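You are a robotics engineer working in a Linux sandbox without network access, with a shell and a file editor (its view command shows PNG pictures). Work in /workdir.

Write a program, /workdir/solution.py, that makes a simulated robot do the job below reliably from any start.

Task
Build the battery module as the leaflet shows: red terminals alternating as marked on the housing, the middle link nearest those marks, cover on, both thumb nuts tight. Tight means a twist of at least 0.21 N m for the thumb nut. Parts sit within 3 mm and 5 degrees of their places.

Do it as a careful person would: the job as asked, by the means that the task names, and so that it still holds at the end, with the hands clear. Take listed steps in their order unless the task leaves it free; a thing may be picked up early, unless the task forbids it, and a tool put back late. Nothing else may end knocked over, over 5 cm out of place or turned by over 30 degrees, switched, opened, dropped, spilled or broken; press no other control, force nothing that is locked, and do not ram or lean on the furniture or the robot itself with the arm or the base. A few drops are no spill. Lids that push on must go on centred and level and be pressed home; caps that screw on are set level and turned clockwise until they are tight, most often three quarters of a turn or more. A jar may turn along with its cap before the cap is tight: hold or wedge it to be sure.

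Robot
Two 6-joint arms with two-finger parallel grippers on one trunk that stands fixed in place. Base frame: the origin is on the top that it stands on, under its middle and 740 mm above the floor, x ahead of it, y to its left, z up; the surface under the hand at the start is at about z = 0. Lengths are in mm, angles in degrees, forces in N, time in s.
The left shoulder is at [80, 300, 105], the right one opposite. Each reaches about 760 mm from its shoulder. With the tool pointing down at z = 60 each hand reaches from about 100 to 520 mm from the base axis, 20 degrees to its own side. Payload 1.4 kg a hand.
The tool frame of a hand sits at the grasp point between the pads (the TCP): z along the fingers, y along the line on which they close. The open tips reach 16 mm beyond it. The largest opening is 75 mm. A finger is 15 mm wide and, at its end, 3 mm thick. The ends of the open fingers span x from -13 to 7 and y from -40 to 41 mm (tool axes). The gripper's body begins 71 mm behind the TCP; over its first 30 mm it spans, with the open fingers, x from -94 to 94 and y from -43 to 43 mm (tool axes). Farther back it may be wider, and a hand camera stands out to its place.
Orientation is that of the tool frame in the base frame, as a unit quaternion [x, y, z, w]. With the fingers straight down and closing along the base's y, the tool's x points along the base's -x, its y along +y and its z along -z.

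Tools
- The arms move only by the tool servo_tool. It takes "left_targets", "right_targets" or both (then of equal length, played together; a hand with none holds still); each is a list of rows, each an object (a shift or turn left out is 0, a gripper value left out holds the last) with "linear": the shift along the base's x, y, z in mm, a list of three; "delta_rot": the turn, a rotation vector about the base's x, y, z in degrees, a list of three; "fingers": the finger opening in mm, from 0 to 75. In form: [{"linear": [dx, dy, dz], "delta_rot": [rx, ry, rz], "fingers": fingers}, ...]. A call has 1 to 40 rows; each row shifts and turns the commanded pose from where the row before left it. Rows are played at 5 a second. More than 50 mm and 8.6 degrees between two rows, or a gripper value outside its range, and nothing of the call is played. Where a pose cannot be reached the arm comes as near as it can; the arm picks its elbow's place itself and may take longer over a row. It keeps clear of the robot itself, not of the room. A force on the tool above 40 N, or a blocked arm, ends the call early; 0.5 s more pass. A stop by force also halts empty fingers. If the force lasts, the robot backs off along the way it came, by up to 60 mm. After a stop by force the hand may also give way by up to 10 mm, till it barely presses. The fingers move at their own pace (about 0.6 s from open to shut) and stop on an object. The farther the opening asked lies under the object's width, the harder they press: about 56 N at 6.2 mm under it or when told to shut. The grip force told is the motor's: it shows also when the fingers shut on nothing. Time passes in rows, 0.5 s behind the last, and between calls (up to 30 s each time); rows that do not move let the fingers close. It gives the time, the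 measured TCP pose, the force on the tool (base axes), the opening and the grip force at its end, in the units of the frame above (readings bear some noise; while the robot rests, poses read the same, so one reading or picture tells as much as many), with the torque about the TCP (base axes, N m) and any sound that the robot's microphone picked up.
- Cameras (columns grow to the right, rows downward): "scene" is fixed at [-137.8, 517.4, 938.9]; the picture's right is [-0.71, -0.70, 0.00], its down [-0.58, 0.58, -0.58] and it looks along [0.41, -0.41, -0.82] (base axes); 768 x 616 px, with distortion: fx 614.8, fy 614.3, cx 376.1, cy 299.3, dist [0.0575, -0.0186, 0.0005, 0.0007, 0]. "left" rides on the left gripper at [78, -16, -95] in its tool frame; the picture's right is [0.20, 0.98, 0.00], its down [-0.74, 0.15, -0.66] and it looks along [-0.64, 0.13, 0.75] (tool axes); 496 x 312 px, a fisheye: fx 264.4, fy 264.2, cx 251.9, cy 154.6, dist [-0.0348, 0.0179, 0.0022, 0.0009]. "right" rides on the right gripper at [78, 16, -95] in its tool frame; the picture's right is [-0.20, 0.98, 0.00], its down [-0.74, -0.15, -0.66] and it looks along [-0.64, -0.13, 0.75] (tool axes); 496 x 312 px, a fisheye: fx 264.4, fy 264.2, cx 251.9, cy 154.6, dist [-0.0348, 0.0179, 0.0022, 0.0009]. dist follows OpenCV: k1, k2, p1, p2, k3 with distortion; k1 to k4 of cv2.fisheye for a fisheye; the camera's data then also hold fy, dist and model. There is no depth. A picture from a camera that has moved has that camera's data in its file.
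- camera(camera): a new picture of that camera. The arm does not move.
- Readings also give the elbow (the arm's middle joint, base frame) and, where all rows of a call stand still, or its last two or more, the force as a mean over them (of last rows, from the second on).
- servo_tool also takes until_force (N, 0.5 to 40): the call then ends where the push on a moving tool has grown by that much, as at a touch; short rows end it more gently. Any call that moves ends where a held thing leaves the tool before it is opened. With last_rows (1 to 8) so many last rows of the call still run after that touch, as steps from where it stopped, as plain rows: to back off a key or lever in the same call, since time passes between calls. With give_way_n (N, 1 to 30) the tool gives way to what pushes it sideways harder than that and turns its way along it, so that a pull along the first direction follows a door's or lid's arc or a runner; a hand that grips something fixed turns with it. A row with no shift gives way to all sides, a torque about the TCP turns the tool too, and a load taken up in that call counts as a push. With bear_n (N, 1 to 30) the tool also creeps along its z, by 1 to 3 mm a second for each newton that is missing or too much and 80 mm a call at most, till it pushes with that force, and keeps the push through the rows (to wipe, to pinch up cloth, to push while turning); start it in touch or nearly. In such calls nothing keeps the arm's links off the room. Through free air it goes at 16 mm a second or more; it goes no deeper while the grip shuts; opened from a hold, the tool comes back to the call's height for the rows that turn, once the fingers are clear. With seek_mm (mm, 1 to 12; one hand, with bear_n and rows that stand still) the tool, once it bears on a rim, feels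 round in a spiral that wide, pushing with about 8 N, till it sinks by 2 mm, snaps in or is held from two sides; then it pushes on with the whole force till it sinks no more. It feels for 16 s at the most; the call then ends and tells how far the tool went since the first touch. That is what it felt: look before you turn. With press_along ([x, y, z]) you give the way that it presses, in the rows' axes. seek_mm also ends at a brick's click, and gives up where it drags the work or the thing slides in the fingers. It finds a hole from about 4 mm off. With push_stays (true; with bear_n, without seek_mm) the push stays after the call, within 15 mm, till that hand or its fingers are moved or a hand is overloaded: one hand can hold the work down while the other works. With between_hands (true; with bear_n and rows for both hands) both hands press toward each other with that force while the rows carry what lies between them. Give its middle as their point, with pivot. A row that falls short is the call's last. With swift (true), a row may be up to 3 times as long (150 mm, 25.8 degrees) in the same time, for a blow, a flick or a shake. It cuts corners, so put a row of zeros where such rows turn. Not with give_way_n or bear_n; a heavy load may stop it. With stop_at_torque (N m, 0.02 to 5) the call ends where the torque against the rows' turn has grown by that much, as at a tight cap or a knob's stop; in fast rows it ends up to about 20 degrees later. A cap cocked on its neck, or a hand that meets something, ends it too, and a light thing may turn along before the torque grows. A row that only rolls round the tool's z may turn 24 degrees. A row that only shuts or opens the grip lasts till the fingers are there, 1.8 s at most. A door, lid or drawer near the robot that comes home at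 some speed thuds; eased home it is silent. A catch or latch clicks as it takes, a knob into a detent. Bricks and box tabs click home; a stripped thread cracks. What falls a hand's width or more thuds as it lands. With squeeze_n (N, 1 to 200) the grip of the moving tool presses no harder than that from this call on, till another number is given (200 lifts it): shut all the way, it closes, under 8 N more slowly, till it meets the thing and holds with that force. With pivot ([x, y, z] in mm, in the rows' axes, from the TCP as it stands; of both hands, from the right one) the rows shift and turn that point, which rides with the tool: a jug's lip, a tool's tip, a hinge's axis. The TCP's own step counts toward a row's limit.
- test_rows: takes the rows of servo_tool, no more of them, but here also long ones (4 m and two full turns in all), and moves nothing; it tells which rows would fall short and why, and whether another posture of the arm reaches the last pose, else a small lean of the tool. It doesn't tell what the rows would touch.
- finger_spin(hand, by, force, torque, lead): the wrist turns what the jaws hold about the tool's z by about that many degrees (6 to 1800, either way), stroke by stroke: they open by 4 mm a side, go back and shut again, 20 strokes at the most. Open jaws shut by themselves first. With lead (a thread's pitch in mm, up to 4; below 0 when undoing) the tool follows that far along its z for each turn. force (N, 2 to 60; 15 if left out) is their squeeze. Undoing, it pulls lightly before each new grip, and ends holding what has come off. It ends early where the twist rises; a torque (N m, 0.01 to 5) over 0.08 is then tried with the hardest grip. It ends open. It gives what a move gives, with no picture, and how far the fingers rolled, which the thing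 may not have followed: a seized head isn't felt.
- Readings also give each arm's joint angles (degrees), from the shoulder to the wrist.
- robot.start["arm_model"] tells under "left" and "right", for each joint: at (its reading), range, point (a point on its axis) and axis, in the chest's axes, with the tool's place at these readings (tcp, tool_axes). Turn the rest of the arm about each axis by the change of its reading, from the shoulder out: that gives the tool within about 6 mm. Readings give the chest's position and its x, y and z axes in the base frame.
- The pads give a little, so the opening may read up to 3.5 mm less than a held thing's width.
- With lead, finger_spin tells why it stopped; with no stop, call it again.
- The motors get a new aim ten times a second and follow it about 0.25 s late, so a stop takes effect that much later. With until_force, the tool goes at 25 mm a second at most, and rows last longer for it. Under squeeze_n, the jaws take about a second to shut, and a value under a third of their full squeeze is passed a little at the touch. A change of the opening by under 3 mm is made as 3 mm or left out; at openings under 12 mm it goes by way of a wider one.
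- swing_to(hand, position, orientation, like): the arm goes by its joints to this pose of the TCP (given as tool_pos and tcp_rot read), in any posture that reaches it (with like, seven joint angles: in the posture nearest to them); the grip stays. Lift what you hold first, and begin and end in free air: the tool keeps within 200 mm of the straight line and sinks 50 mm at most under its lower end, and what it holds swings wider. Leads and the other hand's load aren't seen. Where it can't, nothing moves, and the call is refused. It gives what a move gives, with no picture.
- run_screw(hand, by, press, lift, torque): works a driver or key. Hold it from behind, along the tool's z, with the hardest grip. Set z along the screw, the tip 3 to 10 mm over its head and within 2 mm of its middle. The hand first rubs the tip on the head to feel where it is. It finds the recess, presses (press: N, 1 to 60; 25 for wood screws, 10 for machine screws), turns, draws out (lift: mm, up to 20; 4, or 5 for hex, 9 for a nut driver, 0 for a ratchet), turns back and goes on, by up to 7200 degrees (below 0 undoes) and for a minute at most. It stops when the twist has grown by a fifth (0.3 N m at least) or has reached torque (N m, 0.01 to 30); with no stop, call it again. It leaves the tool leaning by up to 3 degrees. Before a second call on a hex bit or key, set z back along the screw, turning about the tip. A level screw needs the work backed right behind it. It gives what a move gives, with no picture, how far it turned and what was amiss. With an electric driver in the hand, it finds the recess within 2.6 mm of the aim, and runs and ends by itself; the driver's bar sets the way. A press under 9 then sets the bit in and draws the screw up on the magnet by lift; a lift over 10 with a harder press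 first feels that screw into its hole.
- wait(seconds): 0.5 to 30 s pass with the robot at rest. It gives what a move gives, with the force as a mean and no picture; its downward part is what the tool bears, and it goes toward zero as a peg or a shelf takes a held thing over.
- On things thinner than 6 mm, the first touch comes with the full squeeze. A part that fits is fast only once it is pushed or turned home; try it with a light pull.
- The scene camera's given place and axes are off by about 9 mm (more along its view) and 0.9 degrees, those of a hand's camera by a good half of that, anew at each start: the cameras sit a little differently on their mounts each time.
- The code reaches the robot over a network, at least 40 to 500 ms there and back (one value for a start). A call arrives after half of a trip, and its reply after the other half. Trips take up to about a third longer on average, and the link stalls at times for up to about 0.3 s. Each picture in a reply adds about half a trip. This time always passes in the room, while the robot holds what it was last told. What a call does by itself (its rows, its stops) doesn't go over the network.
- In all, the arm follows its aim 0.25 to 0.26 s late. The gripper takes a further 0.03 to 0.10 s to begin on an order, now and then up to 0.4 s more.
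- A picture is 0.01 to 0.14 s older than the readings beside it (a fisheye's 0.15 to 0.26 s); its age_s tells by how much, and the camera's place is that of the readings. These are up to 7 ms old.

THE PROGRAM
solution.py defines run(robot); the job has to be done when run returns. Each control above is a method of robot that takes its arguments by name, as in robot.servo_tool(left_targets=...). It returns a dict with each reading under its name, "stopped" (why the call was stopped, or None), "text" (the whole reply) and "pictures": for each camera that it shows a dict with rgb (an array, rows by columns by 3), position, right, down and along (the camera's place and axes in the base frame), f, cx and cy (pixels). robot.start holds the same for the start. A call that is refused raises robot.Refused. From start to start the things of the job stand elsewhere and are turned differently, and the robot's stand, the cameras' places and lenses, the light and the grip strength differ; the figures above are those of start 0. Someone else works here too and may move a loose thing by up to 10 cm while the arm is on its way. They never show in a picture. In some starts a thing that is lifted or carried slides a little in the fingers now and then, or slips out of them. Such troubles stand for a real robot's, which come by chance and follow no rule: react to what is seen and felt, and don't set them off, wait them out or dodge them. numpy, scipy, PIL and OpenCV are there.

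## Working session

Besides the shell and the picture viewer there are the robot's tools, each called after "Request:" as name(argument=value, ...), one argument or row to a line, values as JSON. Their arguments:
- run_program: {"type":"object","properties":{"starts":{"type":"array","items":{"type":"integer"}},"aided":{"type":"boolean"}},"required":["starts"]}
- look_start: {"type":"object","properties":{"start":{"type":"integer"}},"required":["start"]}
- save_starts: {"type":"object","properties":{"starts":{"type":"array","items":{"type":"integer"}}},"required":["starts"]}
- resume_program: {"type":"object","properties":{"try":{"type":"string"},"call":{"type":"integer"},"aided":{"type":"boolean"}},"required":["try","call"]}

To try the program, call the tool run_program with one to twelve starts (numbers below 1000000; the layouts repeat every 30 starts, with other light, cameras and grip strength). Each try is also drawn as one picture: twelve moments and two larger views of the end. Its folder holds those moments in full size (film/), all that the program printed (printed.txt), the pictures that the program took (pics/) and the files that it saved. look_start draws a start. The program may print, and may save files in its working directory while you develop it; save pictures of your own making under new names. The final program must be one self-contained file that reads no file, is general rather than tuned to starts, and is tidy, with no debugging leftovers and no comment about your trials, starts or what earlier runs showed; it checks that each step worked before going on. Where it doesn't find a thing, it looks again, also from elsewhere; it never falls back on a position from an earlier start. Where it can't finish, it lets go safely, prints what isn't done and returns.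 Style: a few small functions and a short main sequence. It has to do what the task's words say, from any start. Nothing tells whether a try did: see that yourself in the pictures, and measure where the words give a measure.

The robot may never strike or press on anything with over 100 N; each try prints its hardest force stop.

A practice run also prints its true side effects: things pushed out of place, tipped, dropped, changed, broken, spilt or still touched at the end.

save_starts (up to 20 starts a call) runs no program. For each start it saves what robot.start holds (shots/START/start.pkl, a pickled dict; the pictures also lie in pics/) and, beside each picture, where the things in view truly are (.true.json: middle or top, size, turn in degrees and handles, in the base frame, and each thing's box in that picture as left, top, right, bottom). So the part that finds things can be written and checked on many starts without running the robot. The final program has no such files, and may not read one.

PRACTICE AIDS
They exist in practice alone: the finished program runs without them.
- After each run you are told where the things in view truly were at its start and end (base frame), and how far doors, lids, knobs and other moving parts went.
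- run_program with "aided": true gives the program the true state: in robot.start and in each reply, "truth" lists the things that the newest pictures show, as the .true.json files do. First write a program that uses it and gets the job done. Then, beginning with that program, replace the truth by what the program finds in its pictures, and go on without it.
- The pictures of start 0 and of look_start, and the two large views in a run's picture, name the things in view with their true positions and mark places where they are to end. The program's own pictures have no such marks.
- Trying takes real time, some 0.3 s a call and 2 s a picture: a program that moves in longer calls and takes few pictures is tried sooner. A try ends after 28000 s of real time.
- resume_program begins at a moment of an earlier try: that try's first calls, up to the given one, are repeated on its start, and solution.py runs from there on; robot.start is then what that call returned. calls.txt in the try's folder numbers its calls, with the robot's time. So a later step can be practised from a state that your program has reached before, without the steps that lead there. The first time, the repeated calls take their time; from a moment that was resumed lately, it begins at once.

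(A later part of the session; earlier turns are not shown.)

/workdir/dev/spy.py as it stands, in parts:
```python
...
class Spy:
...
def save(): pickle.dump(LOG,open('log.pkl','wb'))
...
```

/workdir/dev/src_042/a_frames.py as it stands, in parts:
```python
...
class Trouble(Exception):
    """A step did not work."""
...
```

View /workdir/runs/042_start150/film.png

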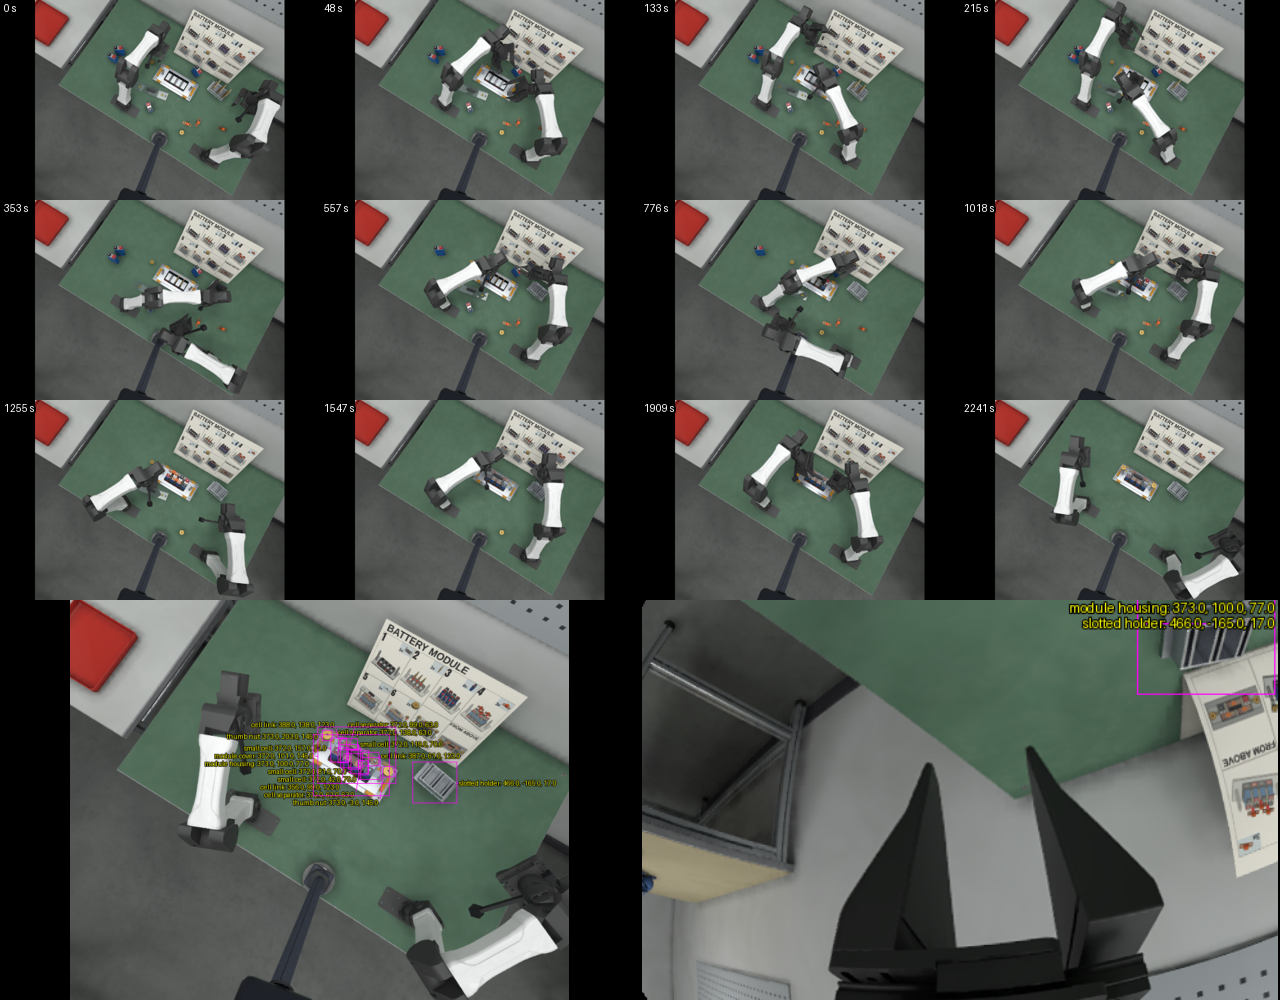

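```bash
cd /workdir; cat src/g_find.py; cat src/h_bench.py
```

```text
# ---------------------------------------------------------------- finding things

GRID = np.stack(np.meshgrid(np.arange(-150, 850, 6.), np.arange(-800, 800, 6.)), -1)
# Doubts are standard deviations of a step in the thing's own frame.
ROUGH_CAMERA = np.array([12, 12, 12, 3, 3, 3])
CAMERA_DOUBT = np.array([2, 2, 2, .4, .4, .4])
# The colour and height by which things are spotted, and the step between the turns to try.
SIGNS = {'holder': (TAN, 70, 10), 'separator': (TAN, 70, 10), 'cell': (BLUE, 45, 15),
         'cover': (YELLOW, 5, 5), 'link': (ORANGE, 11, 15), 'nut': (BRASS, 12, 15)}
MARKS = {'housing': [(100 * i, 57 * j, 0) for i in BOTH for j in BOTH] + [(128 * i, 0, 0) for i in BOTH],
         'cover': [(82 * i, 0, 0) for i in BOTH]}


def grid_at(height):
    return np.dstack([GRID, np.full(GRID.shape[:2], height)])


def vote(views, colour, height, scene):
    """For each spot of the grid: the share of views with that colour there, and how many see it."""
    total = count = 0
    for view in views:
        pixels, free = view.sees(grid_at(height), scene)
        total, count = total + free * sample(view.maps[colour], pixels), count + free
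    return total / (count + .5), count


def peaks(votes, blur, marks):
    """The spots, best first, round which the blurred votes show these marks at some turn."""
    votes, match = np.log(cv2.GaussianBlur(votes, (0, 0), blur / 6) + .02), -np.inf
    for offsets in np.round(carry(turn(2, np.arange(0, 180, 4)), marks) / 6).astype(int):
        match = np.maximum(match, np.mean([np.roll(votes, -offset[:2], (1, 0)) for offset in offsets], axis=0))
    tops = (match == cv2.dilate(match, np.ones((7, 7)))) & (match > np.log(.045))
    return GRID[tops][np.argsort(-match[tops])]


def best_views(views, thing, scene, count=3):
    """Copies of the views that show most of the thing's outline."""
    sizes = [len(Outline(view, thing, scene + [thing]).points) for view in views]
    return [copy.copy(views[k]) for k in np.argsort(sizes)[::-1][:count] if sizes[k] > 8]


def agreement(results, item):
    """The share of outline points that agree, over the pairs of a fit with this view or thing."""
    good, count = np.sum([result for pair, result in results.items() if item in pair], axis=0)
    return good / (count + 8)


def terminals_show(views, pose):
    """How clearly the views show steel rather than bench where a cell at this pose has its terminals."""
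    total = 0
    for view in views:
        points = carry(inv(view.pose) @ pose, [(0, ROW * j, TERMINAL - 3) for j in BOTH])
        bare = view.covers(points) & (view.cast(unit(points), [Thing('cell', pose)])[1] == STEEL)
        total += (bare * sample(view.maps[STEEL] - view.maps[TABLE], view.project(points[None]))).sum()
    return total


def pinpoint(views, thing, scene, reach, twist, afresh=False):
    """Fits a standing thing, and views that may each be a little off; returns its agreement.

    A box can look much the same at other turns, and a cell the other way round; a fresh fit tries those too.
    """
    def guess(angle):
        scan(views, thing, scene, reach, [0] if angle is None else angle + np.array([-5, 0, 5]), reach + 1)
        doubt = np.array([reach, reach, 0, 0, 0, 0 if thing.round else twist if angle is None else 8])
        results = fit(views, [thing], scene + [thing], {thing: doubt, **dict.fromkeys(views, CAMERA_DOUBT)})
        note('guess', angle, agreement(results, thing), yaw(thing.pose))
        return agreement(results, thing) - (0 if angle is None else .05)

    turns = [*range(-45, 46, 15)] + [180] * (thing.kind == 'cell' or not upright(thing.rest))
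    worth = best_guess([*views, thing], guess, [None, *turns] if afresh and not thing.round else [None])
    if thing.kind == 'cell' and not upright(thing.rest):
        thing.pose = max(thing.pose @ turn(2, (0, 180)), key=lambda pose: terminals_show(views, pose @ thing.rest))
    return worth


def match(views, body, scene, reach=18):
    """Fits a body that is only roughly placed and may have any turn; returns its agreement."""
    reach = 48 if body.kind == 'holder' else reach
    scan(views, body, scene, reach, [0] if body.round else range(0, 360, SIGNS[body.kind][2]), 11 if reach < 20 else 17)
    quality = pinpoint(views, body, scene, 8, 12)
    return pinpoint(views, body, scene, 8, 12, afresh=True) if .25 < quality < .6 else quality


def candidates(shape, views, scene, count, area):
    """Copies of a body where the views show it within an area of the grid, with their agreements.

    A fallen body is the less likely one, and it has to show in more than one view.
    """
    colour, height, _ = SIGNS[shape.kind]
    height, fallen, found = min(height, .7 * shape.model.high[2]), not upright(shape.rest), {}
    votes = vote(views, colour, height, scene)[0] * area
    for place in peaks(votes, 16 if shape.kind == 'holder' else 5, MARKS.get(shape.kind, [(0, 0, 0)]))[:2 * count + 4]:
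        body, known = Thing(shape.kind, shift(*place), shape.model, rest=shape.rest), scene + list(found)
        chosen = best_views(views, body, known)
        if len(chosen) > fallen and gap(shift(*place, height)[None, :3, 3], known)[0] > 8:
            quality = match(chosen, body, known) - .06 * fallen
            note('spot', body.kind, body.pose, quality, len(chosen), body.rest[2, :3])
            if quality > .37:
                found[body] = quality
    return found


def spot(shapes, views, scene, count, area):
    """Up to that many new bodies of these shapes that the views show within an area of the grid."""
    found, chosen = {}, []
    for shape in shapes:
        found.update(candidates(shape, views, scene, count, area))
    for body in sorted(found, key=found.get, reverse=True):
        if gap(carry(body.pose, body.model.middle), scene + chosen)[0] > 4:
            chosen.append(body)
    return chosen[:count]


def spot_housing(views):
    """The housing, known by its amber clamps, or None."""
    for place in peaks(vote(views, AMBER, 14, [])[0], 12, MARKS['housing'])[:3]:
        for view in best_views(views, Thing('housing', shift(*place) @ turn(2, -90)), [], 4):
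            housing = Thing('housing', shift(*place))
            scan([view], housing, [], 50, range(-180, 1, 10), 13)
            scan([view], housing, [], 12, range(-6, 7, 3), 7)
            results = fit([view], [housing], [housing], {view: ROUGH_CAMERA}, (12, 10, 8, 6, 4, 3, 2))
            note('housing', housing.pose, agreement(results, view))
            if agreement(results, view) > .5:
                return housing
    return None


def spot_wall(views, housing):
    """The wall behind the bench: it stands where the green mat ends."""
    green, count = vote(views, TABLE, 0, [housing])
    behind = carry(inv(housing.pose), grid_at(0))[..., 1]
    mat = cv2.erode(((green > .5) & (count > 1)).astype(np.uint8), np.ones((3, 3))) > 0
    return Thing('wall', housing.pose @ shift(y=np.percentile(behind[mat], 99.8) + 6))


def spot_leaflet(views, housing):
    leaflet = Thing('leaflet', housing.pose @ shift(y=240))
    chosen = best_views(views, leaflet, [housing], 5)
    scan(chosen, leaflet, [housing], 130, range(-12, 13, 3), 33)
    quality = pinpoint(chosen, leaflet, [housing], 8, 12)
    note('leaflet', leaflet.pose, quality)
    return leaflet if quality > .3 else None


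def spot_mount(views, arm):
    """Where the camera sits on the hand, from the outline of the fingers, or None."""
    steps, doubt = [], np.array([5, 5, 5, .4, .4, .4])
    for view in (copy.copy(view) for view in views if view.arm is arm):
        fingers = [Thing('finger', shift(y=sign * view.postures[arm][1] / 2), FINGERS[sign]) for sign in BOTH]
        view.pose, view.blockers = arm.mount, []
        results = fit([view], fingers, fingers, {view: doubt}, (24, 24, 16, 12, 8, 6, 4, 3, 2))
        steps.append((agreement(results, view), to_step(inv(arm.mount) @ view.pose)))
    best = max(quality for quality, _ in steps)
    good = [step for quality, step in steps if quality > best - .1]
    return arm.mount @ to_pose(np.median(good, axis=0)) if best > .5 else None


# ---------------------------------------------------------------- the bench

class Bench:
    """The robot's arms and cameras, and what is known of the things in front of them."""

    def __init__(self, robot):
        self.robot, self.arms = robot, [Arm(robot, 'left'), Arm(robot, 'right')]
        self.arms[0].other, self.arms[1].other = self.arms[::-1]
        self.overview = View(robot.start['pictures']['scene']).pose
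        self.housing, self.things, self.area, self.faults = None, [], None, []
        self.lost = [Thing('holder', shift())] + [Thing('separator', slot) for slot in SLOTS]
        self.lost += [Thing(kind, shift()) for kind, seats in SEATS.items() for _ in seats if kind != 'separator']

    def loose(self, kind):
        return [thing for thing in self.things if thing.kind == kind and thing.seat is None]

    def module(self):
        return [thing for thing in self.things if thing.seat is not None]

    def besides(self, *things):
        return [thing for thing in self.things if thing not in things]

    def group(self, thing):
        """The things that move with this one: the holder and its separators go together."""
        things = self.things + self.lost
        holder = next(each for each in things if each.kind == 'holder')
        rack = [holder] + [each for each in things if each.kind == 'separator'
                           and min(apart(holder.pose @ slot, each.pose)[0] for slot in SLOTS) < 6]
        return rack if thing in rack else [thing]

    def lose(self, thing):
        group = self.group(thing)
        self.things, self.lost = self.besides(*group), self.lost + group

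    def stage(self, view):
        """Sets a view's pose, and what of the robot it shows, from the arms' postures."""
        view.pose = view.arm.tool(view.postures[view.arm][0]) @ view.arm.mount if view.arm else self.overview
        view.blockers = [(model, inv(view.pose) @ pose) for arm, posture in view.postures.items()
                         for model, pose in arm.pieces(*posture) if (arm, model) != (view.arm, CAMERA)]
        return view

    def look(self, arm=None):
        """A new view from this arm's camera, or from the scene camera."""
        name = arm.side if arm else 'scene'
        view = View(self.robot.camera(camera=name)['pictures'][name], arm)
        view.postures = {each: (each.angles, each.opening) for each in self.arms}
        if arm:
            arm.places.append((arm.tool() @ arm.mount)[:3, 3])
        return self.stage(view)

    def travel(self, arm, goal):
        arm.anchor()
        if slack(goal) < 0:
            raise Trouble('a place is out of reach')
        arm.follow(route(arm, goal, self.besides(arm.load) + arm.other.body()))

    def face(self, arm, points, distance, plan=None):
        """Brings the arm's camera to a new place where it sees the points well, from about that far.

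        With a plan (postures that the other arm will take) it keeps out of their way, looks across
        the other camera's line of sight in the last of them, and may stay where it is.
        """
        def worth(local):
            ratio = norm(local, axis=-1) / distance
            return (sample(window, view.project(local)) > .9) * (local[..., 2] > 0) * ratio ** 2 / (.5 + ratio ** 4)

        view = copy.copy(arm.lens)
        view.arm, view.postures = arm, {arm: (arm.angles, arm.opening)}
        window = self.stage(view).depths([]) > 150
        window = cv2.erode(window.astype(np.float32), np.ones((5, 5)), borderValue=0)
        window = cv2.resize(window, None, fx=6, fy=6)
        postures, others = np.vstack([arm.angles, lookouts()]), [arm.other.angles, *(plan or [])]
        cameras = arm.tool(postures) @ arm.mount
        scores = np.concatenate([worth(carry(inv(part), points)).sum(1) for part in np.array_split(cameras, 16)])
        liking = 1 - abs(postures - arm.angles).max(1) / 900
        for place in [] if plan else arm.places[-8:]:
            liking *= np.clip(norm(cameras[:, :3, 3] - place, axis=1) / 90, .1, 1)
        if plan:
            eyes = np.vstack([cameras[:, :3, 3], (arm.other.tool(plan[-1]) @ arm.other.mount)[:3, 3]])
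            rays = unit(eyes - points.mean(0))
            liking *= 1.2 - (rays[:-1] @ rays[-1]) ** 2
        liking[0] *= 1.2
        things = self.things + [piece for angles in others for piece in arm.other.body(angles)]
        rooms, found = {}, []
        for k in [0, *np.argsort(-scores * liking)[:600], *range(1, 400)]:
            if sum(room > 22 for room in rooms.values()) < 24:
                rooms[k] = clearance(arm, postures[k][None], things, arm.opening)[0][0]
        enough = np.clip(max(rooms.values()) - 4, -12, 22)
        for k in [k for k in rooms if rooms[k] > enough][:24]:
            view.postures = {arm: (postures[k], arm.opening), arm.other: (others[-1], 30)}
            local = carry(inv(self.stage(view).pose), points)
            free = view.cast(unit(local), self.things)[0] > norm(local, axis=1) - 25
            found.append(((worth(local) * free).sum() * liking[k], k))
        for _, k in sorted(found, reverse=True)[:4]:
            with contextlib.suppress(Trouble):
                return self.travel(arm, postures[k]) if k else None
        raise Trouble(f'the {arm.side} arm finds no place to look from')


@functools.cache
def lookouts():
    """Many postures that hold a camera high over the bench, looking down."""
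    postures = RANDOM.uniform((-105, -65, 38, 20, -50, -100), (105, 55, 130, 82, 50, 100), (60000, 6))
    tool = chain(postures)[-1]
    x, y, z = tool[:, :3, 3].T
    return postures[(z > 70) & (z < 300) & (np.hypot(x, y) > 170) & (tool[:, 2, :3] @ (-.64, 0, .75) < -.4)]


def sightings(bench, views, rough=False):
    """The views that show the housing well, each with the camera's pose that this tells."""
    found = []
    for view in views:
        if len(Outline(view, bench.housing, bench.things).points) > 100:
            moved = copy.copy(view)
            if rough:
                swivel(moved, bench.housing, bench.things)
            results = fit([moved], [bench.housing], bench.things, {moved: ROUGH_CAMERA}, (10, 8, 6, 4, 3, 2))
            note('register', view.arm and view.arm.side, agreement(results, moved), inv(view.pose) @ moved.pose)
            if agreement(results, moved) > .45:
                found.append((view, moved.pose))
    return found


def register(bench, views, rough=False):
    """Calibrates the arms and the scene camera on the housing in these views."""
    for view, pose in sightings(bench, views, rough):
        if view.arm:
            view.arm.sightings.append((view.postures[view.arm][0], pose, bench.housing.pose))
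            view.arm.calibrate()
        else:
            bench.overview = pose


def first_views(bench, bearings):
    """Views from close over the arms' own bases, where nothing can be in the way."""
    views = []
    for arm in bench.arms:
        for bearing, heading in bearings:
            place = shift(*arm.base[:2, 3]) @ turn(2, bearing * arm.sign) @ shift(195, 0, 200)
            raised = [arm.angles - (0, 15, 0, 0, 0, 0)] if arm.tool()[2, 3] < 160 else []
            arm.follow(arm.sweep(*raised, arm.solve(place @ aim(heading * arm.sign, 15))))
            views.append(bench.look(arm))
    return views + [bench.look()]


def insist(bench, views, what, finder, *given):
    """What a finder makes of the views; while that is nothing, views from other places are added."""
    for bearings in [], [(-45, 25), (-10, -25)], [(15, 10), (-70, 20)]:
        views += first_views(bench, bearings) if bearings else []
        if (found := finder([bench.stage(view) for view in views], *given)) is not None:
            return found
    raise Trouble(f'the {what} is not in sight')


def survey(bench):
    """Finds the housing and the furniture and calibrates the arms; returns the views taken."""
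    views = first_views(bench, [(0, 0), (-60, 0), (-25, 0)])
    for arm in bench.arms:
        arm.mount = insist(bench, views, arm.side + ' hand', spot_mount, arm)
    bench.housing = insist(bench, views, 'housing', spot_housing)
    bench.things = [bench.housing]
    steps = [to_step(view.pose @ inv(pose) @ bench.housing.pose) for view, pose in sightings(bench, views, True)]
    bench.housing.pose = to_pose(np.mean(steps, axis=0) * (1, 1, 0, 0, 0, 1))
    bench.housing.seat = bench.housing.pose
    register(bench, views, rough=True)
    leaflet = insist(bench, views, 'leaflet', spot_leaflet, bench.housing)
    wall = spot_wall(views, bench.housing)
    middle = sum(arm.frames(arm.angles)[0][:2, 3] for arm in bench.arms) / 2
    bench.things += [leaflet, wall, Thing('mast', shift(*middle - (60, 0)))]
    x, y, _ = np.moveaxis(carry(inv(bench.housing.pose), grid_at(0)), -1, 0)
    reach = np.min([norm(GRID - arm.base[:2, 3], axis=2) for arm in bench.arms], axis=0)
    free = gap(grid_at(2).reshape(-1, 3), bench.things).reshape(reach.shape) > 0
    bench.area = (abs(x) < 640) & (y > -430) & (reach > 60) & (reach < 760) & free
    for arm, side in itertools.product(bench.arms, (-130, 130, 0)):
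        points = carry(bench.housing.pose, bench.housing.model.skin[::40])
        around = carry(bench.housing.pose @ shift(side, -.4 * abs(side)), bench.housing.model.skin[::40] * (1, 2, 0))
        with contextlib.suppress(Trouble):
            bench.face(arm, np.vstack([points, around]), 330 if side else 250)
        views.append(bench.look(arm))
        register(bench, views[-1:], rough=len(arm.sightings) < 3)
    return [bench.stage(view) for view in views]


def recognise(bench, views, area):
    """Takes those of the lost things that the views show within an area back among the known ones."""
    for kind in SIGNS:
        groups = [bench.group(thing) for thing in bench.lost if thing.kind == kind == bench.group(thing)[0].kind]
        shapes = bodies(groups[0], any(group[0].mishaps for group in groups)) if groups else []
        for group, body in zip(groups, spot(shapes, views, bench.things, len(groups), area)):
            move_together(group, body.pose @ body.rest)
            bench.things, bench.lost = bench.things + group, [each for each in bench.lost if each not in group]


def explore(bench, arm, views, area):
    """A view of what the views show least of an area, and of spots that have a lost thing's colour."""
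    points, seen, hints = grid_at(20)[::3, ::3][area[::3, ::3]], 0, 0
    for view in views:
        seen += view.sees(points[None], bench.things)[1][0] / (1 + (norm(points - view.pose[:3, 3], axis=1) / 550) ** 4)
    for kind in {thing.kind for thing in bench.lost} if views else ():
        hints += cv2.blur(vote(views, *SIGNS[kind][:2], bench.things)[0], (3, 3))[::3, ::3][area[::3, ::3]] ** 2
    weights = np.exp(-1.5 * seen) + 100 * hints + np.zeros(len(points))
    chosen = RANDOM.choice(len(points), 400, p=weights / weights.sum())
    bench.face(arm, points[chosen], 330)
    return bench.look(arm)


def search(bench, views=()):
    """Looks from one place after another till no thing is lost; without views, first where it last was."""
    area = bench.area
    if bench.lost and not views:
        area = area & np.any([norm(GRID - thing.pose[:2, 3], axis=2) < 150 for thing in bench.lost], axis=0)
    for attempt in range(12):
        if len(views) > 1:
            recognise(bench, views, area)
        if not bench.lost:
            return
        area = area if attempt < 4 and area.any() else bench.area
        for arm in bench.arms:
            if attempt > 1 or norm(GRID[area].mean(0) - arm.base[:2, 3]) < 620:
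                with contextlib.suppress(Trouble):
                    views = [*views[-18:], explore(bench, arm, views, area)]
    raise Trouble('not in sight: ' + ', '.join(thing.kind for thing in bench.lost))
```

```bash
cd /workdir; cat dev/off.py; cat dev/t79.py; cat dev/spy.py; cat dev/x4.py; cat dev/build.py; ls runs/042_start150 runs/042_start150/pics | head -60; head -80 runs/042_start150/calls.txt
```

```text
# offline: restore a checkpoint and feed the logged replies from there
import os,sys,pickle
import build;exec(build.lib());exec(open('/workdir/dev/spy.py').read())
from mont import mont
os.makedirs('/tmp/rp',exist_ok=True);os.chdir('/tmp/rp')
def note(*a): print(' '.join(' '.join(map(_f,a)).split()).replace('[ ','[').replace('-0. ','0 ').replace('. ',' '))
def checkpoint(*a): pass
_L={}
def at(run,ck):
    d='/workdir/runs/'+run
    if d not in _L: _L.clear();_L[d]=pickle.load(open(d+'/log.pkl','rb'))
    L=_L[d];k0=int(''.join(c for c in ck if c.isdigit()))
    class Rb:
        start=L[0][2];Refused=KeyError;k=k0
        def __getattr__(s,n):
            if n=='first' or n.startswith('__'): raise AttributeError
            def call(**kw):
                s.k+=1;assert L[s.k][0]==n,(s.k,n,L[s.k][0]);return L[s.k][2]
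            return call
    LOG[:]=L[:k0+1]
    b=restore(d+'/'+ck+'.pkl',Rb())
    for a in b.arms:
        if a.load: a.load.pose=a.tool()@a.grip
    return b
import off,numpy as np,glob,re,sys,pickle
from off import *
off.show=lambda *a:None
N=[];off.note=lambda *a:N.append(a)
for d in sorted(sum((glob.glob('/workdir/runs/%s'%p) for p in sys.argv[1:]),[])):
    run=d.split('/')[-1];lines=open(d+'/notes.txt').read().splitlines();first=False;out=[]
    for l in lines:
        m=re.search(r'MOVE (\w+) (\w+) .*?\[(.*?)\]',l)
        if m: kind,side,pos=m[1],m[2],np.array(m[3].split(),float)[:3];first=True
        m=re.match(r'\[(\d+) .*locate \w+ (\S+)',l)
        if m and first:
            first=False;q=float(m[2])
            if q>=.55: continue
            b=at(run,'loc%d'%(int(m[1])-1));arm=b.arms[side=='right']
            part=min((t for t in b.things if t.kind==kind),key=lambda t:norm(t.pose[:3,3]-pos))
            N.clear();res='ok'
            try: locate(b,arm,part,16,.33,True)
            except Trouble as e: res=str(e)[-12:]
            n=[x for x in N if x[0]=='locate'][0]
            out.append('%s@%s %.2f>%s %s'%(kind[:2],m[1],q,'/'.join('%.2f'%x for x in n[5:]),res if res=='ok' else res+str(np.round(to_step(n[3])))))
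    print(run,'; '.join(out),flush=True)
import pickle,time,os
LOG=[];T0=time.time()
np.set_printoptions(precision=2,suppress=True,linewidth=200)
def _f(x):
    if isinstance(x,np.ndarray) and x.shape==(4,4): return str(np.round(to_step(x),1))
    if isinstance(x,tuple): return '('+','.join(map(_f,x))+')'
    if isinstance(x,(float,np.floating)): return '%.2f'%x
    return str(x)
def note(*a):
    with open('notes.txt','a') as f: print('[%d c%.0f r%.0f]'%(len(LOG)-1,next((r['clock'] for _,_,r in LOG[::-1] if 'clock' in r),0),time.time()-T0),' '.join(' '.join(map(_f,a)).replace('[ ','[ ').split()).replace('[ ','[').replace('-0. ','0 ').replace('. ',' '),file=f)
class Spy:
    def __init__(s,robot): s.r=robot;s.start=robot.start;s.Refused=robot.Refused;LOG.append(('start',{},robot.start))
    def __getattr__(s,name):
        if name.startswith('__') or name=='first': raise AttributeError(name)
        def call(**kw):
            r=getattr(s.r,name)(**kw);LOG.append((name,kw,r));return r
        return call
def save(): pickle.dump(LOG,open('log.pkl','wb'))
def checkpoint(bench,name='ck'):
    R=bench.robot;bench.robot=None
    for a in bench.arms: a.robot=None
    def pack(t): return dict(kind=t.kind,pose=t.pose,seat=t.seat)
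    d=dict(start=getattr(R,'first',LOG[0][2]),things=[pack(t) for t in bench.things],lost=[pack(t) for t in bench.lost],overview=bench.overview,area=bench.area,
      arms=[{k:getattr(a,k) for k in('errors','sightings','places','bias','command','mount','angles','opening','reading','drift','grip')}|{'hold':a.hold and tuple(a.hold)}|{'gain':a.lens.gain,'load':bench.things.index(a.load) if a.load else None} for a in bench.arms])
    pickle.dump(d,open('%s%d.pkl'%(name,len(LOG)-1),'wb'))
    if name=='ck': note('checkpoint')
    bench.robot=R
    for a in bench.arms: a.robot=R
def restore(path,robot):
    d=pickle.load(open(path,'rb'));start=robot.start
    robot.start=pickle.load(open(os.path.dirname(path)+'/log.pkl','rb'))[0][2] if 'start' not in d else d['start']
    b=Bench(robot);first=robot.start;robot.start=start;robot.first=first
    def un(x): t=Thing(x['kind'],x['pose']);t.seat=x.get('seat');t.old=x.get('placed');return t
    b.things=[un(x) for x in d['things']];b.lost=[un(x) for x in d['lost']];b.overview=d['overview'];b.area=d['area'];b.housing=b.things[0]
    b.housing.seat=b.housing.pose
    for t in b.things:
        if t.old:
            s=min((b.housing.pose@s for s in SEATS[t.kind]),key=lambda s:apart(s,t.pose)[0])
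            t.seat=t.pose=s@turn(2,180*(apart(s,t.pose)[1]>90))
    for a,x in zip(b.arms,d['arms']):
        for k,v in x.items():
            if k not in('gain','load'): setattr(a,k,v)
        if x.get('hold'): a.hold=Hold(*(x['hold'] if len(x['hold'])==9 else x['hold'][:7]+(0,)+x['hold'][7:]))
        a.load=None if x['load'] is None else b.things[x['load']]
    return b
def draw(view,things,scene=None,k=2,gamma=.7):
    im=cv2.resize((np.clip(view.image[...,::-1],0,1)**gamma*255).astype(np.uint8),None,fx=k,fy=k,interpolation=cv2.INTER_CUBIC)
    for th in things:
        o=Outline(view,th,scene or things)
        if not len(o.pixels): continue
        g,w=o.gaps(2)
        for u,t,gg,ww in zip(o.pixels,o.tangents,g,w):
            p=(u+.5)*k-.5
            cv2.line(im,tuple(((p-t*k*.7)*16).astype(int)),tuple(((p+t*k*.7)*16).astype(int)),(255,255,0) if ww>.5 and abs(gg)<1 else (255,0,255),1,cv2.LINE_AA,4)
    return im[::-1,::-1].copy() if view.fisheye else im
def show(name,views,things,scene):
    cv2.imwrite('v%03d_%s.jpg'%(len(LOG)-1,name),np.vstack([draw(v,things,scene) for v in views]),[1,92])
_run=run
def run(robot):
    try: _run(Spy(robot))
    finally:
        save();print('real',time.time()-T0)
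import glob,sys,re
def lib(): return ''.join(open(f).read() for f in sorted(glob.glob('/workdir/src/*.py')))
def final(): return ''.join(l for l in lib().splitlines(True) if not re.match(r'\s+(note|show|checkpoint)\(',l))
if __name__=='__main__':
    s=final() if sys.argv[1:]==['final'] else lib()
    for f in sys.argv[1:]:
        if f!='final': s+='\n\n'+open(f).read()
    open('/workdir/solution.py','w').write(s)
runs/042_start150:
calls.txt
film
film.png
pics
printed.txt
solution.py

runs/042_start150/pics:
000_left.json
000_left.png
000_right.json
000_right.png
000_scene.json
000_scene.png
002_left.json
002_left.png
006_left.json
006_left.png
009_left.json
009_left.png
012_right.json
012_right.png
015_right.json
015_right.png
019_right.json
019_right.png
020_scene.json
020_scene.png
023_left.json
023_left.png
025_left.json
025_left.png
028_left.json
028_left.png
031_right.json
031_right.png
035_right.json
035_right.png
038_right.json
038_right.png
044_right.json
044_right.png
047_right.json
047_right.png
056_right.json
056_right.png
057_left.json
057_left.png
070_right.json
070_right.png
071_left.json
071_left.png
076_right.json
076_right.png
078_right.json
078_right.png
088_right.json
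088_right.png
089_left.json
1 3.1 s servo_tool
2 3.2 s camera
3 3.6 s test_rows
4 7.1 s servo_tool
5 7.3 s camera
6 7.6 s test_rows
7 10.3 s servo_tool
8 10.5 s camera
9 13.6 s servo_tool
10 13.8 s camera
11 14.1 s test_rows
12 17.6 s servo_tool
13 17.8 s camera
14 18.1 s test_rows
15 20.9 s servo_tool
16 21.1 s camera
17 21.4 s camera
18 28.8 s servo_tool
19 29.0 s camera
20 32.5 s servo_tool
21 32.7 s camera
22 35.7 s servo_tool
23 35.9 s camera
24 36.9 s test_rows
25 39.8 s servo_tool
26 40.0 s camera
27 40.8 s test_rows
28 44.5 s servo_tool
29 44.7 s camera
30 48.0 s servo_tool
31 48.2 s camera
32 77.2 s servo_tool
33 78.7 s servo_tool
34 84.0 s servo_tool
35 84.2 s camera
36 89.1 s servo_tool
37 89.3 s camera
38 93.4 s servo_tool
39 97.1 s servo_tool
40 98.4 s servo_tool
41 100.9 s servo_tool
42 107.9 s servo_tool
43 112.8 s servo_tool
44 113.0 s camera
45 113.3 s camera
46 117.8 s servo_tool
47 121.5 s servo_tool
48 125.2 s servo_tool
49 129.5 s servo_tool
50 132.6 s servo_tool
51 136.9 s servo_tool
52 138.6 s servo_tool
53 141.4 s servo_tool
54 141.6 s camera
55 141.9 s camera
56 146.9 s servo_tool
57 148.2 s servo_tool
58 152.6 s servo_tool
59 152.8 s camera
60 157.7 s servo_tool
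61 157.8 s camera
62 161.9 s servo_tool
63 165.6 s servo_tool
64 169.3 s servo_tool
65 170.7 s servo_tool
66 172.8 s servo_tool
67 181.0 s servo_tool
68 182.5 s camera
69 182.8 s camera
70 187.4 s servo_tool
71 191.1 s servo_tool
72 194.8 s servo_tool
73 198.5 s servo_tool
74 202.0 s servo_tool
75 206.6 s servo_tool
76 208.3 s servo_tool
77 211.0 s servo_tool
78 211.2 s camera
79 211.5 s camera
80 214.6 s test_rows
```

```bash
cd /workdir; cat src/j_main.py; grep -n "def bodies" -A32 src/*.py; grep -n "def move_together" -A10 src/*.py; grep -n "SLOTS" src/*.py; grep -n "mishaps" src/*.py; sed -n 80,200p runs/042_start150/calls.txt | tr '\n' ';'
```

```text
def run(robot):
    bench = Bench(robot)
    try:
        search(bench, survey(bench))
        checkpoint(bench)
        for kind in SEATS:
            make_way(bench, kind)
            assemble(bench, kind)
    except (Trouble, robot.Refused) as trouble:
        bench.faults.append(str(trouble))
    for arm in bench.arms:
        park(bench, arm)
    seated = [thing.kind for thing in bench.module()]
    missing = [f'{len(seats) - seated.count(kind)} x {kind} not fitted' for kind, seats in SEATS.items()
               if seated.count(kind) < len(seats)]
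    print('Not done: ' + '; '.join(bench.faults + missing) if bench.faults or missing else 'The module is built.')
src/c_parts.py:97:def bodies(things, upset=False):
src/c_parts.py-98-    """The things as one rigid body on the bench: as it rests now and, if it may be upset, in every other way."""
src/c_parts.py-99-    first = things[0]
src/c_parts.py-100-    rests = sorted(RESTS[first.kind], key=lambda rest: -rest[2, :3] @ first.pose[2, :3])
src/c_parts.py-101-    for rest in rests if upset else rests[:1]:
src/c_parts.py-102-        slots = [rest @ inv(first.pose) @ thing.pose for thing in things]
src/c_parts.py-103-        solids = [(carry(slot, low), carry(slot, high), colour)
src/c_parts.py-104-                  for thing, slot in zip(things, slots) for low, high, colour in thing.model.solids]
src/c_parts.py-105-        yield Thing(first.kind, first.pose @ inv(rests[0]), Model(solids), rest=rest)
src/c_parts.py-106-
src/c_parts.py-107-
src/c_parts.py-108-def move_together(things, pose):
src/c_parts.py-109-    """Moves the things as one rigid body, so that the first gets this pose."""
src/c_parts.py-110-    change = pose @ inv(things[0].pose)
src/c_parts.py-111-    for thing in things:
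src/c_parts.py-112-        thing.pose = change @ thing.pose
src/c_parts.py-113-
src/c_parts.py-114-
src/c_parts.py:108:def move_together(things, pose):
src/c_parts.py-109-    """Moves the things as one rigid body, so that the first gets this pose."""
src/c_parts.py-110-    change = pose @ inv(things[0].pose)
src/c_parts.py-111-    for thing in things:
src/c_parts.py-112-        thing.pose = change @ thing.pose
src/c_parts.py-113-
src/c_parts.py-114-
src/c_parts.py:3:SLOTS = [shift(x, 0, 8) for x in (-42, 0, 42)]
src/c_parts.py:88:RESTS = {kind: [SLOTS[1] if kind == 'separator' else shift()] + [lying(kind, turn(*fall)) for fall in falls]
src/h_bench.py:11:        self.lost = [Thing('holder', shift())] + [Thing('separator', slot) for slot in SLOTS]
src/h_bench.py:28:                           and min(apart(holder.pose @ slot, each.pose)[0] for slot in SLOTS) < 6]
src/c_parts.py:77:        self.rest, self.seat, self.mishaps = rest, None, []
src/f_plan.py:199:                     for each, old, blame in part.mishaps if (each, old[:2]) == (arm, key[:2]))
src/h_bench.py:188:        shapes = bodies(groups[0], any(group[0].mishaps for group in groups)) if groups else []
src/i_work.py:33:    for count, body in enumerate(bodies(group, part.mishaps) if afresh else ()):
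src/i_work.py:315:    if part.mishaps:
src/i_work.py:390:            part.mishaps.append((arm, move.take.key, 1 if isinstance(trouble, Moved) else 4))
80 214.6 s test_rows;81 222.5 s servo_tool;82 224.0 s servo_tool;83 233.4 s servo_tool;84 233.6 s camera;85 234.7 s test_rows;86 243.6 s servo_tool;87 246.1 s servo_tool;88 247.0 s servo_tool;89 249.9 s servo_tool;90 257.9 s servo_tool;91 259.7 s servo_tool;92 264.0 s servo_tool;93 264.2 s camera;94 269.9 s servo_tool;95 270.8 s servo_tool;96 272.5 s servo_tool;97 275.4 s servo_tool;98 277.4 s test_rows;99 283.3 s servo_tool;100 284.4 s servo_tool;101 291.6 s servo_tool;102 291.8 s camera;103 292.9 s test_rows;104 301.6 s servo_tool;105 302.7 s servo_tool;106 303.6 s servo_tool;107 306.5 s servo_tool;108 315.1 s servo_tool;109 316.1 s servo_tool;110 320.4 s servo_tool;111 320.6 s camera;112 326.3 s servo_tool;113 327.2 s servo_tool;114 328.9 s servo_tool;115 331.8 s servo_tool;116 334.1 s test_rows;117 342.2 s servo_tool;118 343.3 s servo_tool;119 352.5 s servo_tool;120 353.4 s servo_tool;121 353.6 s camera;122 354.7 s test_rows;123 363.4 s servo_tool;124 365.5 s servo_tool;125 366.4 s servo_tool;126 369.3 s servo_tool;127 379.8 s servo_tool;128 380.9 s servo_tool;129 385.1 s servo_tool;130 385.3 s camera;131 390.0 s servo_tool;132 390.2 s camera;133 394.2 s servo_tool;134 398.0 s servo_tool;135 401.7 s servo_tool;136 405.4 s servo_tool;137 409.1 s servo_tool;138 412.8 s servo_tool;139 414.1 s servo_tool;140 416.2 s servo_tool;141 422.5 s servo_tool;142 427.7 s servo_tool;143 431.4 s servo_tool;144 431.7 s camera;145 432.0 s camera;146 436.5 s servo_tool;147 440.2 s servo_tool;148 444.0 s servo_tool;149 447.7 s servo_tool;150 447.9 s camera;151 448.2 s camera;152 452.8 s servo_tool;153 456.5 s servo_tool;154 460.2 s servo_tool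;155 463.9 s servo_tool;156 467.6 s servo_tool;157 472.2 s servo_tool;158 473.5 s servo_tool;159 476.2 s servo_tool;160 476.4 s camera;161 476.7 s camera;162 490.2 s servo_tool;163 491.5 s servo_tool;164 496.8 s servo_tool;165 496.9 s camera;166 501.8 s servo_tool;167 501.9 s camera;168 506.0 s servo_tool;169 509.7 s servo_tool;170 511.1 s servo_tool;171 513.1 s servo_tool;172 521.3 s servo_tool;173 525.4 s servo_tool;174 529.1 s servo_tool;175 529.3 s camera;176 529.6 s camera;177 534.2 s servo_tool;178 538.0 s servo_tool;179 541.8 s servo_tool;180 542.0 s camera;181 542.4 s camera;182 548.0 s servo_tool;183 548.2 s camera;184 548.5 s camera;185 553.3 s servo_tool;186 557.0 s servo_tool;187 560.8 s servo_tool;188 564.5 s servo_tool;189 568.2 s servo_tool;190 571.5 s servo_tool;191 573.4 s servo_tool;192 576.1 s servo_tool;193 576.3 s camera;194 576.6 s camera;195 586.6 s servo_tool;196 588.1 s servo_tool;197 588.8 s test_rows;198 597.6 s servo_tool;199 602.5 s servo_tool;200 602.8 s camera;
```

```bash
cd /workdir/dev; export OMP_NUM_THREADS=1 OPENBLAS_NUM_THREADS=1; grep -h "locate separator" /workdir/runs/041_start*/notes.txt /workdir/runs/038_start*/notes.txt | awk '{print $6}' | sort -n | tr '\n' ' '; echo; timeout 500 python3 t79.py '041_start12*' '041_start13*'
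```

```text
0.56 0.58 0.61 0.61 0.61 0.62 0.64 0.64 0.64 0.65 0.66 0.66 0.66 0.67 0.67 0.67 0.68 0.69 0.69 0.69 0.69 0.69 0.70 0.70 0.70 0.71 0.71 0.71 0.71 0.72 0.72 0.73 0.73 0.73 0.73 0.73 0.73 0.73 0.74 0.74 0.74 0.74 0.74 0.75 0.75 0.75 0.75 0.75 0.75 0.75 0.76 0.76 0.76 0.76 0.76 0.76 0.77 0.77 0.77 0.77 0.78 0.78 0.78 0.78 0.78 0.78 0.79 0.79 0.79 0.79 0.79 0.79 0.80 0.80 0.80 0.80 0.80 0.80 0.80 0.81 0.81 0.81 0.81 0.81 0.81 0.81 0.81 0.82 0.82 0.82 0.82 0.82 0.82 0.83 0.83 0.83 0.83 0.83 0.83 0.83 0.83 0.84 0.84 0.84 0.85 0.85 0.85 0.85 0.85 0.85 0.85 0.85 0.85 0.86 0.86 0.86 0.87 0.87 0.87 0.87 0.87 0.88 0.88 0.88 0.88 0.88 0.88 0.89 0.90 0.90 0.90 0.91 0.91 0.91 
041_start122 
041_start126 ce@151 0.38>0.38/0.70 an it seemed[-16.  17.  -0.   0.  -0. -92.]; ce@322 0.51>0.51/0.46 ok
041_start128 ce@369 0.43>0.43/0.27 an it seemed[ -0.   0. 104. 179.  -0.   0.]; ce@384 0.38>0.31/0.39 an it seemed[  0. -27.  28. -90.  -0.   0.]; li@612 0.02>0.02/0.09 where it was[ 38. -21.  -0.   0.  -0. 171.]
041_start131 co@352 0.44>0.44/0.40 ok
041_start137 li@306 0.03>0.03/0.08 where it was[21. 39.  0. -0. -0. 86.]; co@394 0.50>0.50/0.45 ok; co@426 0.48>0.48/0.43 ok
```

```bash
cd /workdir/dev; cat > x5.py <<'E'
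_assemble=assemble
def assemble(bench,kind):
    _assemble(bench,kind)
    raise Trouble('stop after first step')
_run=run
def run(robot):
    try: _run(Spy(robot))
    finally:
        save();print('real',time.time()-T0)
E
python3 build.py spy.py x5.py
```

```text
(no output)
```

Request:
run_program(
  starts=[150,166],
)

```text
start 150: the program ran to its end; ended at 346 s after 125 calls; force stops 0; side effects: none; picture: runs/043_start150/film.png
truly, at the start (base frame, mm): small cell middle [134.0, 155.0, 54.0], turned 142.0 degrees; small cell middle [282.0, 525.0, 54.0], turned 6.0 degrees; small cell middle [491.0, 20.0, 54.0], turned -24.0 degrees; small cell middle [347.0, 517.0, 54.0], turned 37.0 degrees; cell separator middle [473.0, -123.0, 55.0], turned -100.0 degrees; cell link middle [175.0, -104.0, 9.0], turned -78.0 degrees; cell separator middle [466.0, -165.0, 55.0], turned -100.0 degrees; cell link middle [218.0, -160.0, 9.0], turned 179.0 degrees; cell separator middle [458.0, -206.0, 55.0], turned -100.0 degrees; cell link middle [266.0, -312.0, 9.0], turned 105.0 degrees; module cover middle [237.0, 210.0, 13.0], turned -79.0 degrees; thumb nut middle [405.0, 307.0, 8.0], turned 102.0 degrees; thumb nut middle [109.0, -101.0, 8.0], turned 172.0 degrees; slotted holder middle [466.0, -165.0, 17.0], turned -100.0 degrees; module housing middle [373.0, 100.0, 77.0], turned -90.0 degrees; leaflet middle [640.0, 11.0, 133.0], turned -90.0 degrees
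truly, at the end (base frame, mm): small cell middle [134.0, 155.0, 54.0], turned 142.0 degrees; small cell middle [491.0, 20.0, 54.0], turned -24.0 degrees; small cell middle [347.0, 517.0, 54.0], turned 37.0 degrees; cell separator middle [373.0, 138.0, 63.0], turned -90.0 degrees; cell link middle [175.0, -104.0, 9.0], turned -78.0 degrees; cell separator middle [373.0, 100.0, 63.0], turned -90.0 degrees; cell link middle [218.0, -160.0, 9.0], turned 179.0 degrees; cell separator middle [373.0, 62.0, 63.0], turned -90.0 degrees; cell link middle [266.0, -312.0, 9.0], turned 105.0 degrees; module cover middle [237.0, 210.0, 13.0], turned -79.0 degrees; thumb nut middle [405.0, 307.0, 8.0], turned 102.0 degrees; thumb nut middle [109.0, -101.0, 8.0], turned 172.0 degrees; slotted holder middle [466.0, -165.0, 17.0], turned -100.0 degrees; module housing middle [373.0, 100.0, 77.0], turned -90.0 degrees
Not done: stop after first step; 4 x cell not fitted; 3 x link not fitted; 1 x cover not fitted; 2 x nut not fitted
real 385.4707591533661

start 166: the program ran to its end; ended at 609 s after 212 calls; force stops 0; side effects: none; picture: runs/043_start166/film.png
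truly, at the start (base frame, mm): small cell middle [490.0, 86.0, 54.0], turned -63.0 degrees; small cell middle [456.0, 346.0, 54.0], turned 128.0 degrees; small cell middle [348.0, 326.0, 54.0], turned -138.0 degrees; small cell middle [227.0, 390.0, 54.0], turned 116.0 degrees; cell separator middle [418.0, -116.0, 55.0], turned -61.0 degrees; cell link middle [153.0, 6.0, 9.0], turned 83.0 degrees; cell separator middle [439.0, -153.0, 55.0], turned -61.0 degrees; cell link middle [269.0, -76.0, 9.0], turned 53.0 degrees; cell separator middle [459.0, -190.0, 55.0], turned -61.0 degrees; cell link middle [181.0, -197.0, 9.0], turned 76.0 degrees; module cover middle [155.0, 125.0, 13.0], turned 164.0 degrees; thumb nut middle [202.0, 308.0, 8.0], turned -14.0 degrees; thumb nut middle [244.0, 17.0, 8.0], turned -176.0 degrees; slotted holder middle [439.0, -153.0, 17.0], turned -61.0 degrees; module housing middle [373.0, 100.0, 77.0], turned -90.0 degrees; leaflet middle [642.0, 100.0, 133.0], turned -90.0 degrees
truly, at the end (base frame, mm): small cell middle [490.0, 86.0, 54.0], turned -63.0 degrees; small cell middle [456.0, 346.0, 54.0], turned 128.0 degrees; small cell middle [348.0, 326.0, 54.0], turned -138.0 degrees; small cell middle [227.0, 390.0, 54.0], turned 116.0 degrees; cell separator middle [373.0, 62.0, 63.0], turned -90.0 degrees; cell link middle [153.0, 6.0, 9.0], turned 83.0 degrees; cell separator middle [373.0, 100.0, 63.0], turned -90.0 degrees; cell link middle [269.0, -76.0, 9.0], turned 53.0 degrees; cell separator middle [373.0, 138.0, 63.0], turned -90.0 degrees; cell link middle [181.0, -197.0, 9.0], turned 76.0 degrees; module cover middle [155.0, 125.0, 13.0], turned 164.0 degrees; thumb nut middle [202.0, 308.0, 8.0], turned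 -14.0 degrees; thumb nut middle [244.0, 17.0, 8.0], turned -176.0 degrees; slotted holder middle [439.0, -153.0, 17.0], turned -61.0 degrees; module housing middle [373.0, 100.0, 77.0], turned -90.0 degrees
Mishap: the separator stands otherwise than it seemed
Mishap: the separator stands otherwise than it seemed
Mishap: the separator stands otherwise than it seemed
Mishap: the separator stands otherwise than it seemed
Mishap: the separator stands otherwise than it seemed
Mishap: the separator stands otherwise than it seemed
Mishap: the separator stands otherwise than it seemed
Mishap: the separator stands otherwise than it seemed
Mishap: the separator stands otherwise than it seemed
Not done: stop after first step; 4 x cell not fitted; 3 x link not fitted; 1 x cover not fitted; 2 x nut not fitted
real 638.0093185901642
```

```bash
cd /workdir; cp dev/final_042.py solution.py; for s in 150 166; do grep -E "MOVE|locate|MISHAP" runs/043_start$s/notes.txt | cut -c1-220; echo; done
```

```text
[31 c45 r61] MOVE separator right (72,90,30) 60 0 0 0 -5.71 [456.8 -210.1 8 0 0 -100.5] [370.2 60.4 16 0 0 -90.5]
[35 c69 r78] locate separator 0.80 [1.1 -4.8 0 0 0 -0.1] [-0.2 -1.5 0.6 0.4 0 0.2] 0.80
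[37 c74 r82] locate separator 0.80 [0.1 0.3 0 0 0 -0.1] [0 -0.3 0.1 0.1 0 0.1] 0.80
[59 c134 r159] MOVE separator right (72,90,42) 60 0 0 0 -8.51 [459.9 -169.2 8 0 0 -100.7] [370.6 98.7 16 0 0 -90.5]
[63 c145 r168] locate separator 0.76 [-1.9 0.3 0 0 0 0 ] [-0.3 -1.7 0.3 0.4 0 0.4] 0.76
[66 c154 r174] locate separator 0.62 [0 -0.1 0 0 0 -0.1] [0.1 0.3 0 0 0 0 ] 0.62
[91 c225 r265] MOVE separator left (72,90,50) 60 0 0 0 -11.03 [468.4 -126.1 8 0 0 -100.8] [370.9 137 16 0 0 -90.5]
[97 c249 r285] locate separator 0.72 [0.9 -0.2 0 0 0 -0.3] [0.4 -2.5 0.2 0.3 0.1 -0.1] 0.72
[99 c255 r290] locate separator 0.73 [-1 0.8 0 0 0 0.2] [0.1 -0.9 0.4 0.1 0 0.2] 0.73

[45 c101 r117] MOVE separator right (72,90,30) 60 0 0 0 -4.80 [420.9 -125.5 8 0 0 -63.8] [383.6 55.8 16 0 0 -92.2]
[51 c122 r134] locate separator 0.74 [1.7 -1.7 0 0 0 -0.4] [-0.5 -3.2 1.3 0.7 0.1 0.5] 0.74
[53 c127 r137] locate separator 0.71 [-0.7 -0.2 0 0 0 0 ] [-0.1 -0.3 0.2 0.2 -0.1 -0.1] 0.71
[77 c194 r223] MOVE separator right (72,90,38) 60 0 0 0 -7.03 [438.1 -164.9 8 0 0 -64.3] [385 94 16 0 0 -92.2]
[80 c203 r231] locate separator 0.79 [-1.5 0.6 0 0 0 0.2] [-0.7 -4.1 1 0.7 0 0.5] 0.79
[82 c208 r236] locate separator 0.78 [0.9 0.2 0 0 0 -0.1] [0 0 0.1 0.1 0 0 ] 0.78
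[108 c283 r324] MOVE separator right (72,90,46) 60 0 0 0 -10.38 [456.9 -201.7 8 0 0 -64.1] [386.5 132.3 16 0 0 -92.2]
[112 c296 r337] locate separator 0.71 [1.6 24.9 0 0 0 1.3] [0.3 1.8 -0.2 -0.2 -0.1 0.7] 0.71
[112 c296 r337] MISHAP the separator stands otherwise than it seemed
[115 c307 r343] MOVE separator right (72,90,46) 60 0 0 0 -11.41 [480.9 -191.8 8 0 0 -62.8] [386.5 132.3 16 0 0 -92.2]
[119 c317 r353] locate separator 0.75 [-2.4 -23.6 0 0 0 -0.6] [-0.9 -5 0.7 0.6 -0.1 0.2] 0.75
[119 c317 r353] MISHAP the separator stands otherwise than it seemed
[123 c330 r361] MOVE separator right (72,90,46) 60 0 0 0 -12.38 [458.4 -200.6 8 0 0 -63.4] [386.5 132.3 16 0 0 -92.2]
[127 c341 r371] locate separator 0.67 [5.5 25 0 0 0 0.5] [0.2 1.3 -0.3 -0.2 0 0.5] 0.67
[127 c341 r371] MISHAP the separator stands otherwise than it seemed
[130 c351 r379] MOVE separator right (72,90,46) 60 0 0 0 -13.41 [483.6 -194.2 8 0 0 -62.9] [386.5 132.3 16 0 0 -92.2]
[134 c363 r391] locate separator 0.69 [-5.5 -24.2 0 0 0 -0.6] [-0.8 -4.9 0.7 0.6 -0.1 0.3] 0.69
[134 c363 r391] MISHAP the separator stands otherwise than it seemed
[138 c375 r401] MOVE separator right (72,90,46) 60 0 0 0 -14.38 [459.1 -200.6 8 0 0 -63.5] [386.5 132.3 16 0 0 -92.2]
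[142 c386 r412] locate separator 0.71 [1.9 23.2 0 0 0 0.8] [0.2 1.4 -0.2 -0.2 0 0.7] 0.71
[142 c386 r412] MISHAP the separator stands otherwise than it seemed
[145 c397 r419] MOVE separator right (72,90,46) 60 0 0 0 -15.41 [481.3 -191.7 8 0 0 -62.8] [386.5 132.3 16 0 0 -92.2]
[149 c408 r428] locate separator 0.74 [-2.2 -24.2 0 0 0 -0.8] [-0.8 -4.9 0.6 0.6 -0.1 0.3] 0.74
[149 c408 r428] MISHAP the separator stands otherwise than it seemed
[153 c420 r436] MOVE separator right (72,90,54) 60 0 0 0 -16.12 [458.2 -201.1 8 0 0 -63.6] [386.5 132.3 16 0 0 -92.2]
[157 c433 r449] locate separator 0.59 [3.8 26 0 0 0 0.9] [0 0 -0.2 0 -0.1 0.6] 0.59
[157 c433 r449] MISHAP the separator stands otherwise than it seemed
[160 c443 r456] MOVE separator right (72,90,46) 60 0 0 0 -17.06 [483.8 -192.6 8 0 0 -62.7] [386.5 132.3 16 0 0 -92.2]
[164 c455 r467] locate separator 0.71 [-4.2 -26.4 0 0 0 -1.1] [-0.8 -4.7 0.6 0.6 -0.1 0.3] 0.71
[164 c455 r467] MISHAP the separator stands otherwise than it seemed
[168 c467 r476] MOVE separator right (72,90,58) 60 0 0 0 -17.51 [457.7 -201.4 8 0 0 -63.8] [386.5 132.3 16 0 0 -92.2]
[172 c481 r489] locate separator 0.52 [6.4 31.7 0 0 0 1 ] [-0.1 -0.4 -0.3 0 -0.2 0.3] 0.52 0.41
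[172 c481 r489] MISHAP the separator stands otherwise than it seemed
[175 c492 r496] MOVE separator right (72,90,46) 60 0 0 0 -18.43 [489.7 -192.8 8 0 0 -62.8] [386.5 132.3 16 0 0 -92.2]
[179 c505 r507] locate separator 0.67 [-6 -13.5 0 0 0 -1.4] [0.4 2.1 -0.2 -0.2 0.2 0.6] 0.67
[181 c509 r511] locate separator 0.76 [2 0.8 0 0 0 1.3] [-0.5 -2.7 -0.3 0.3 -0.2 0.1] 0.76
```

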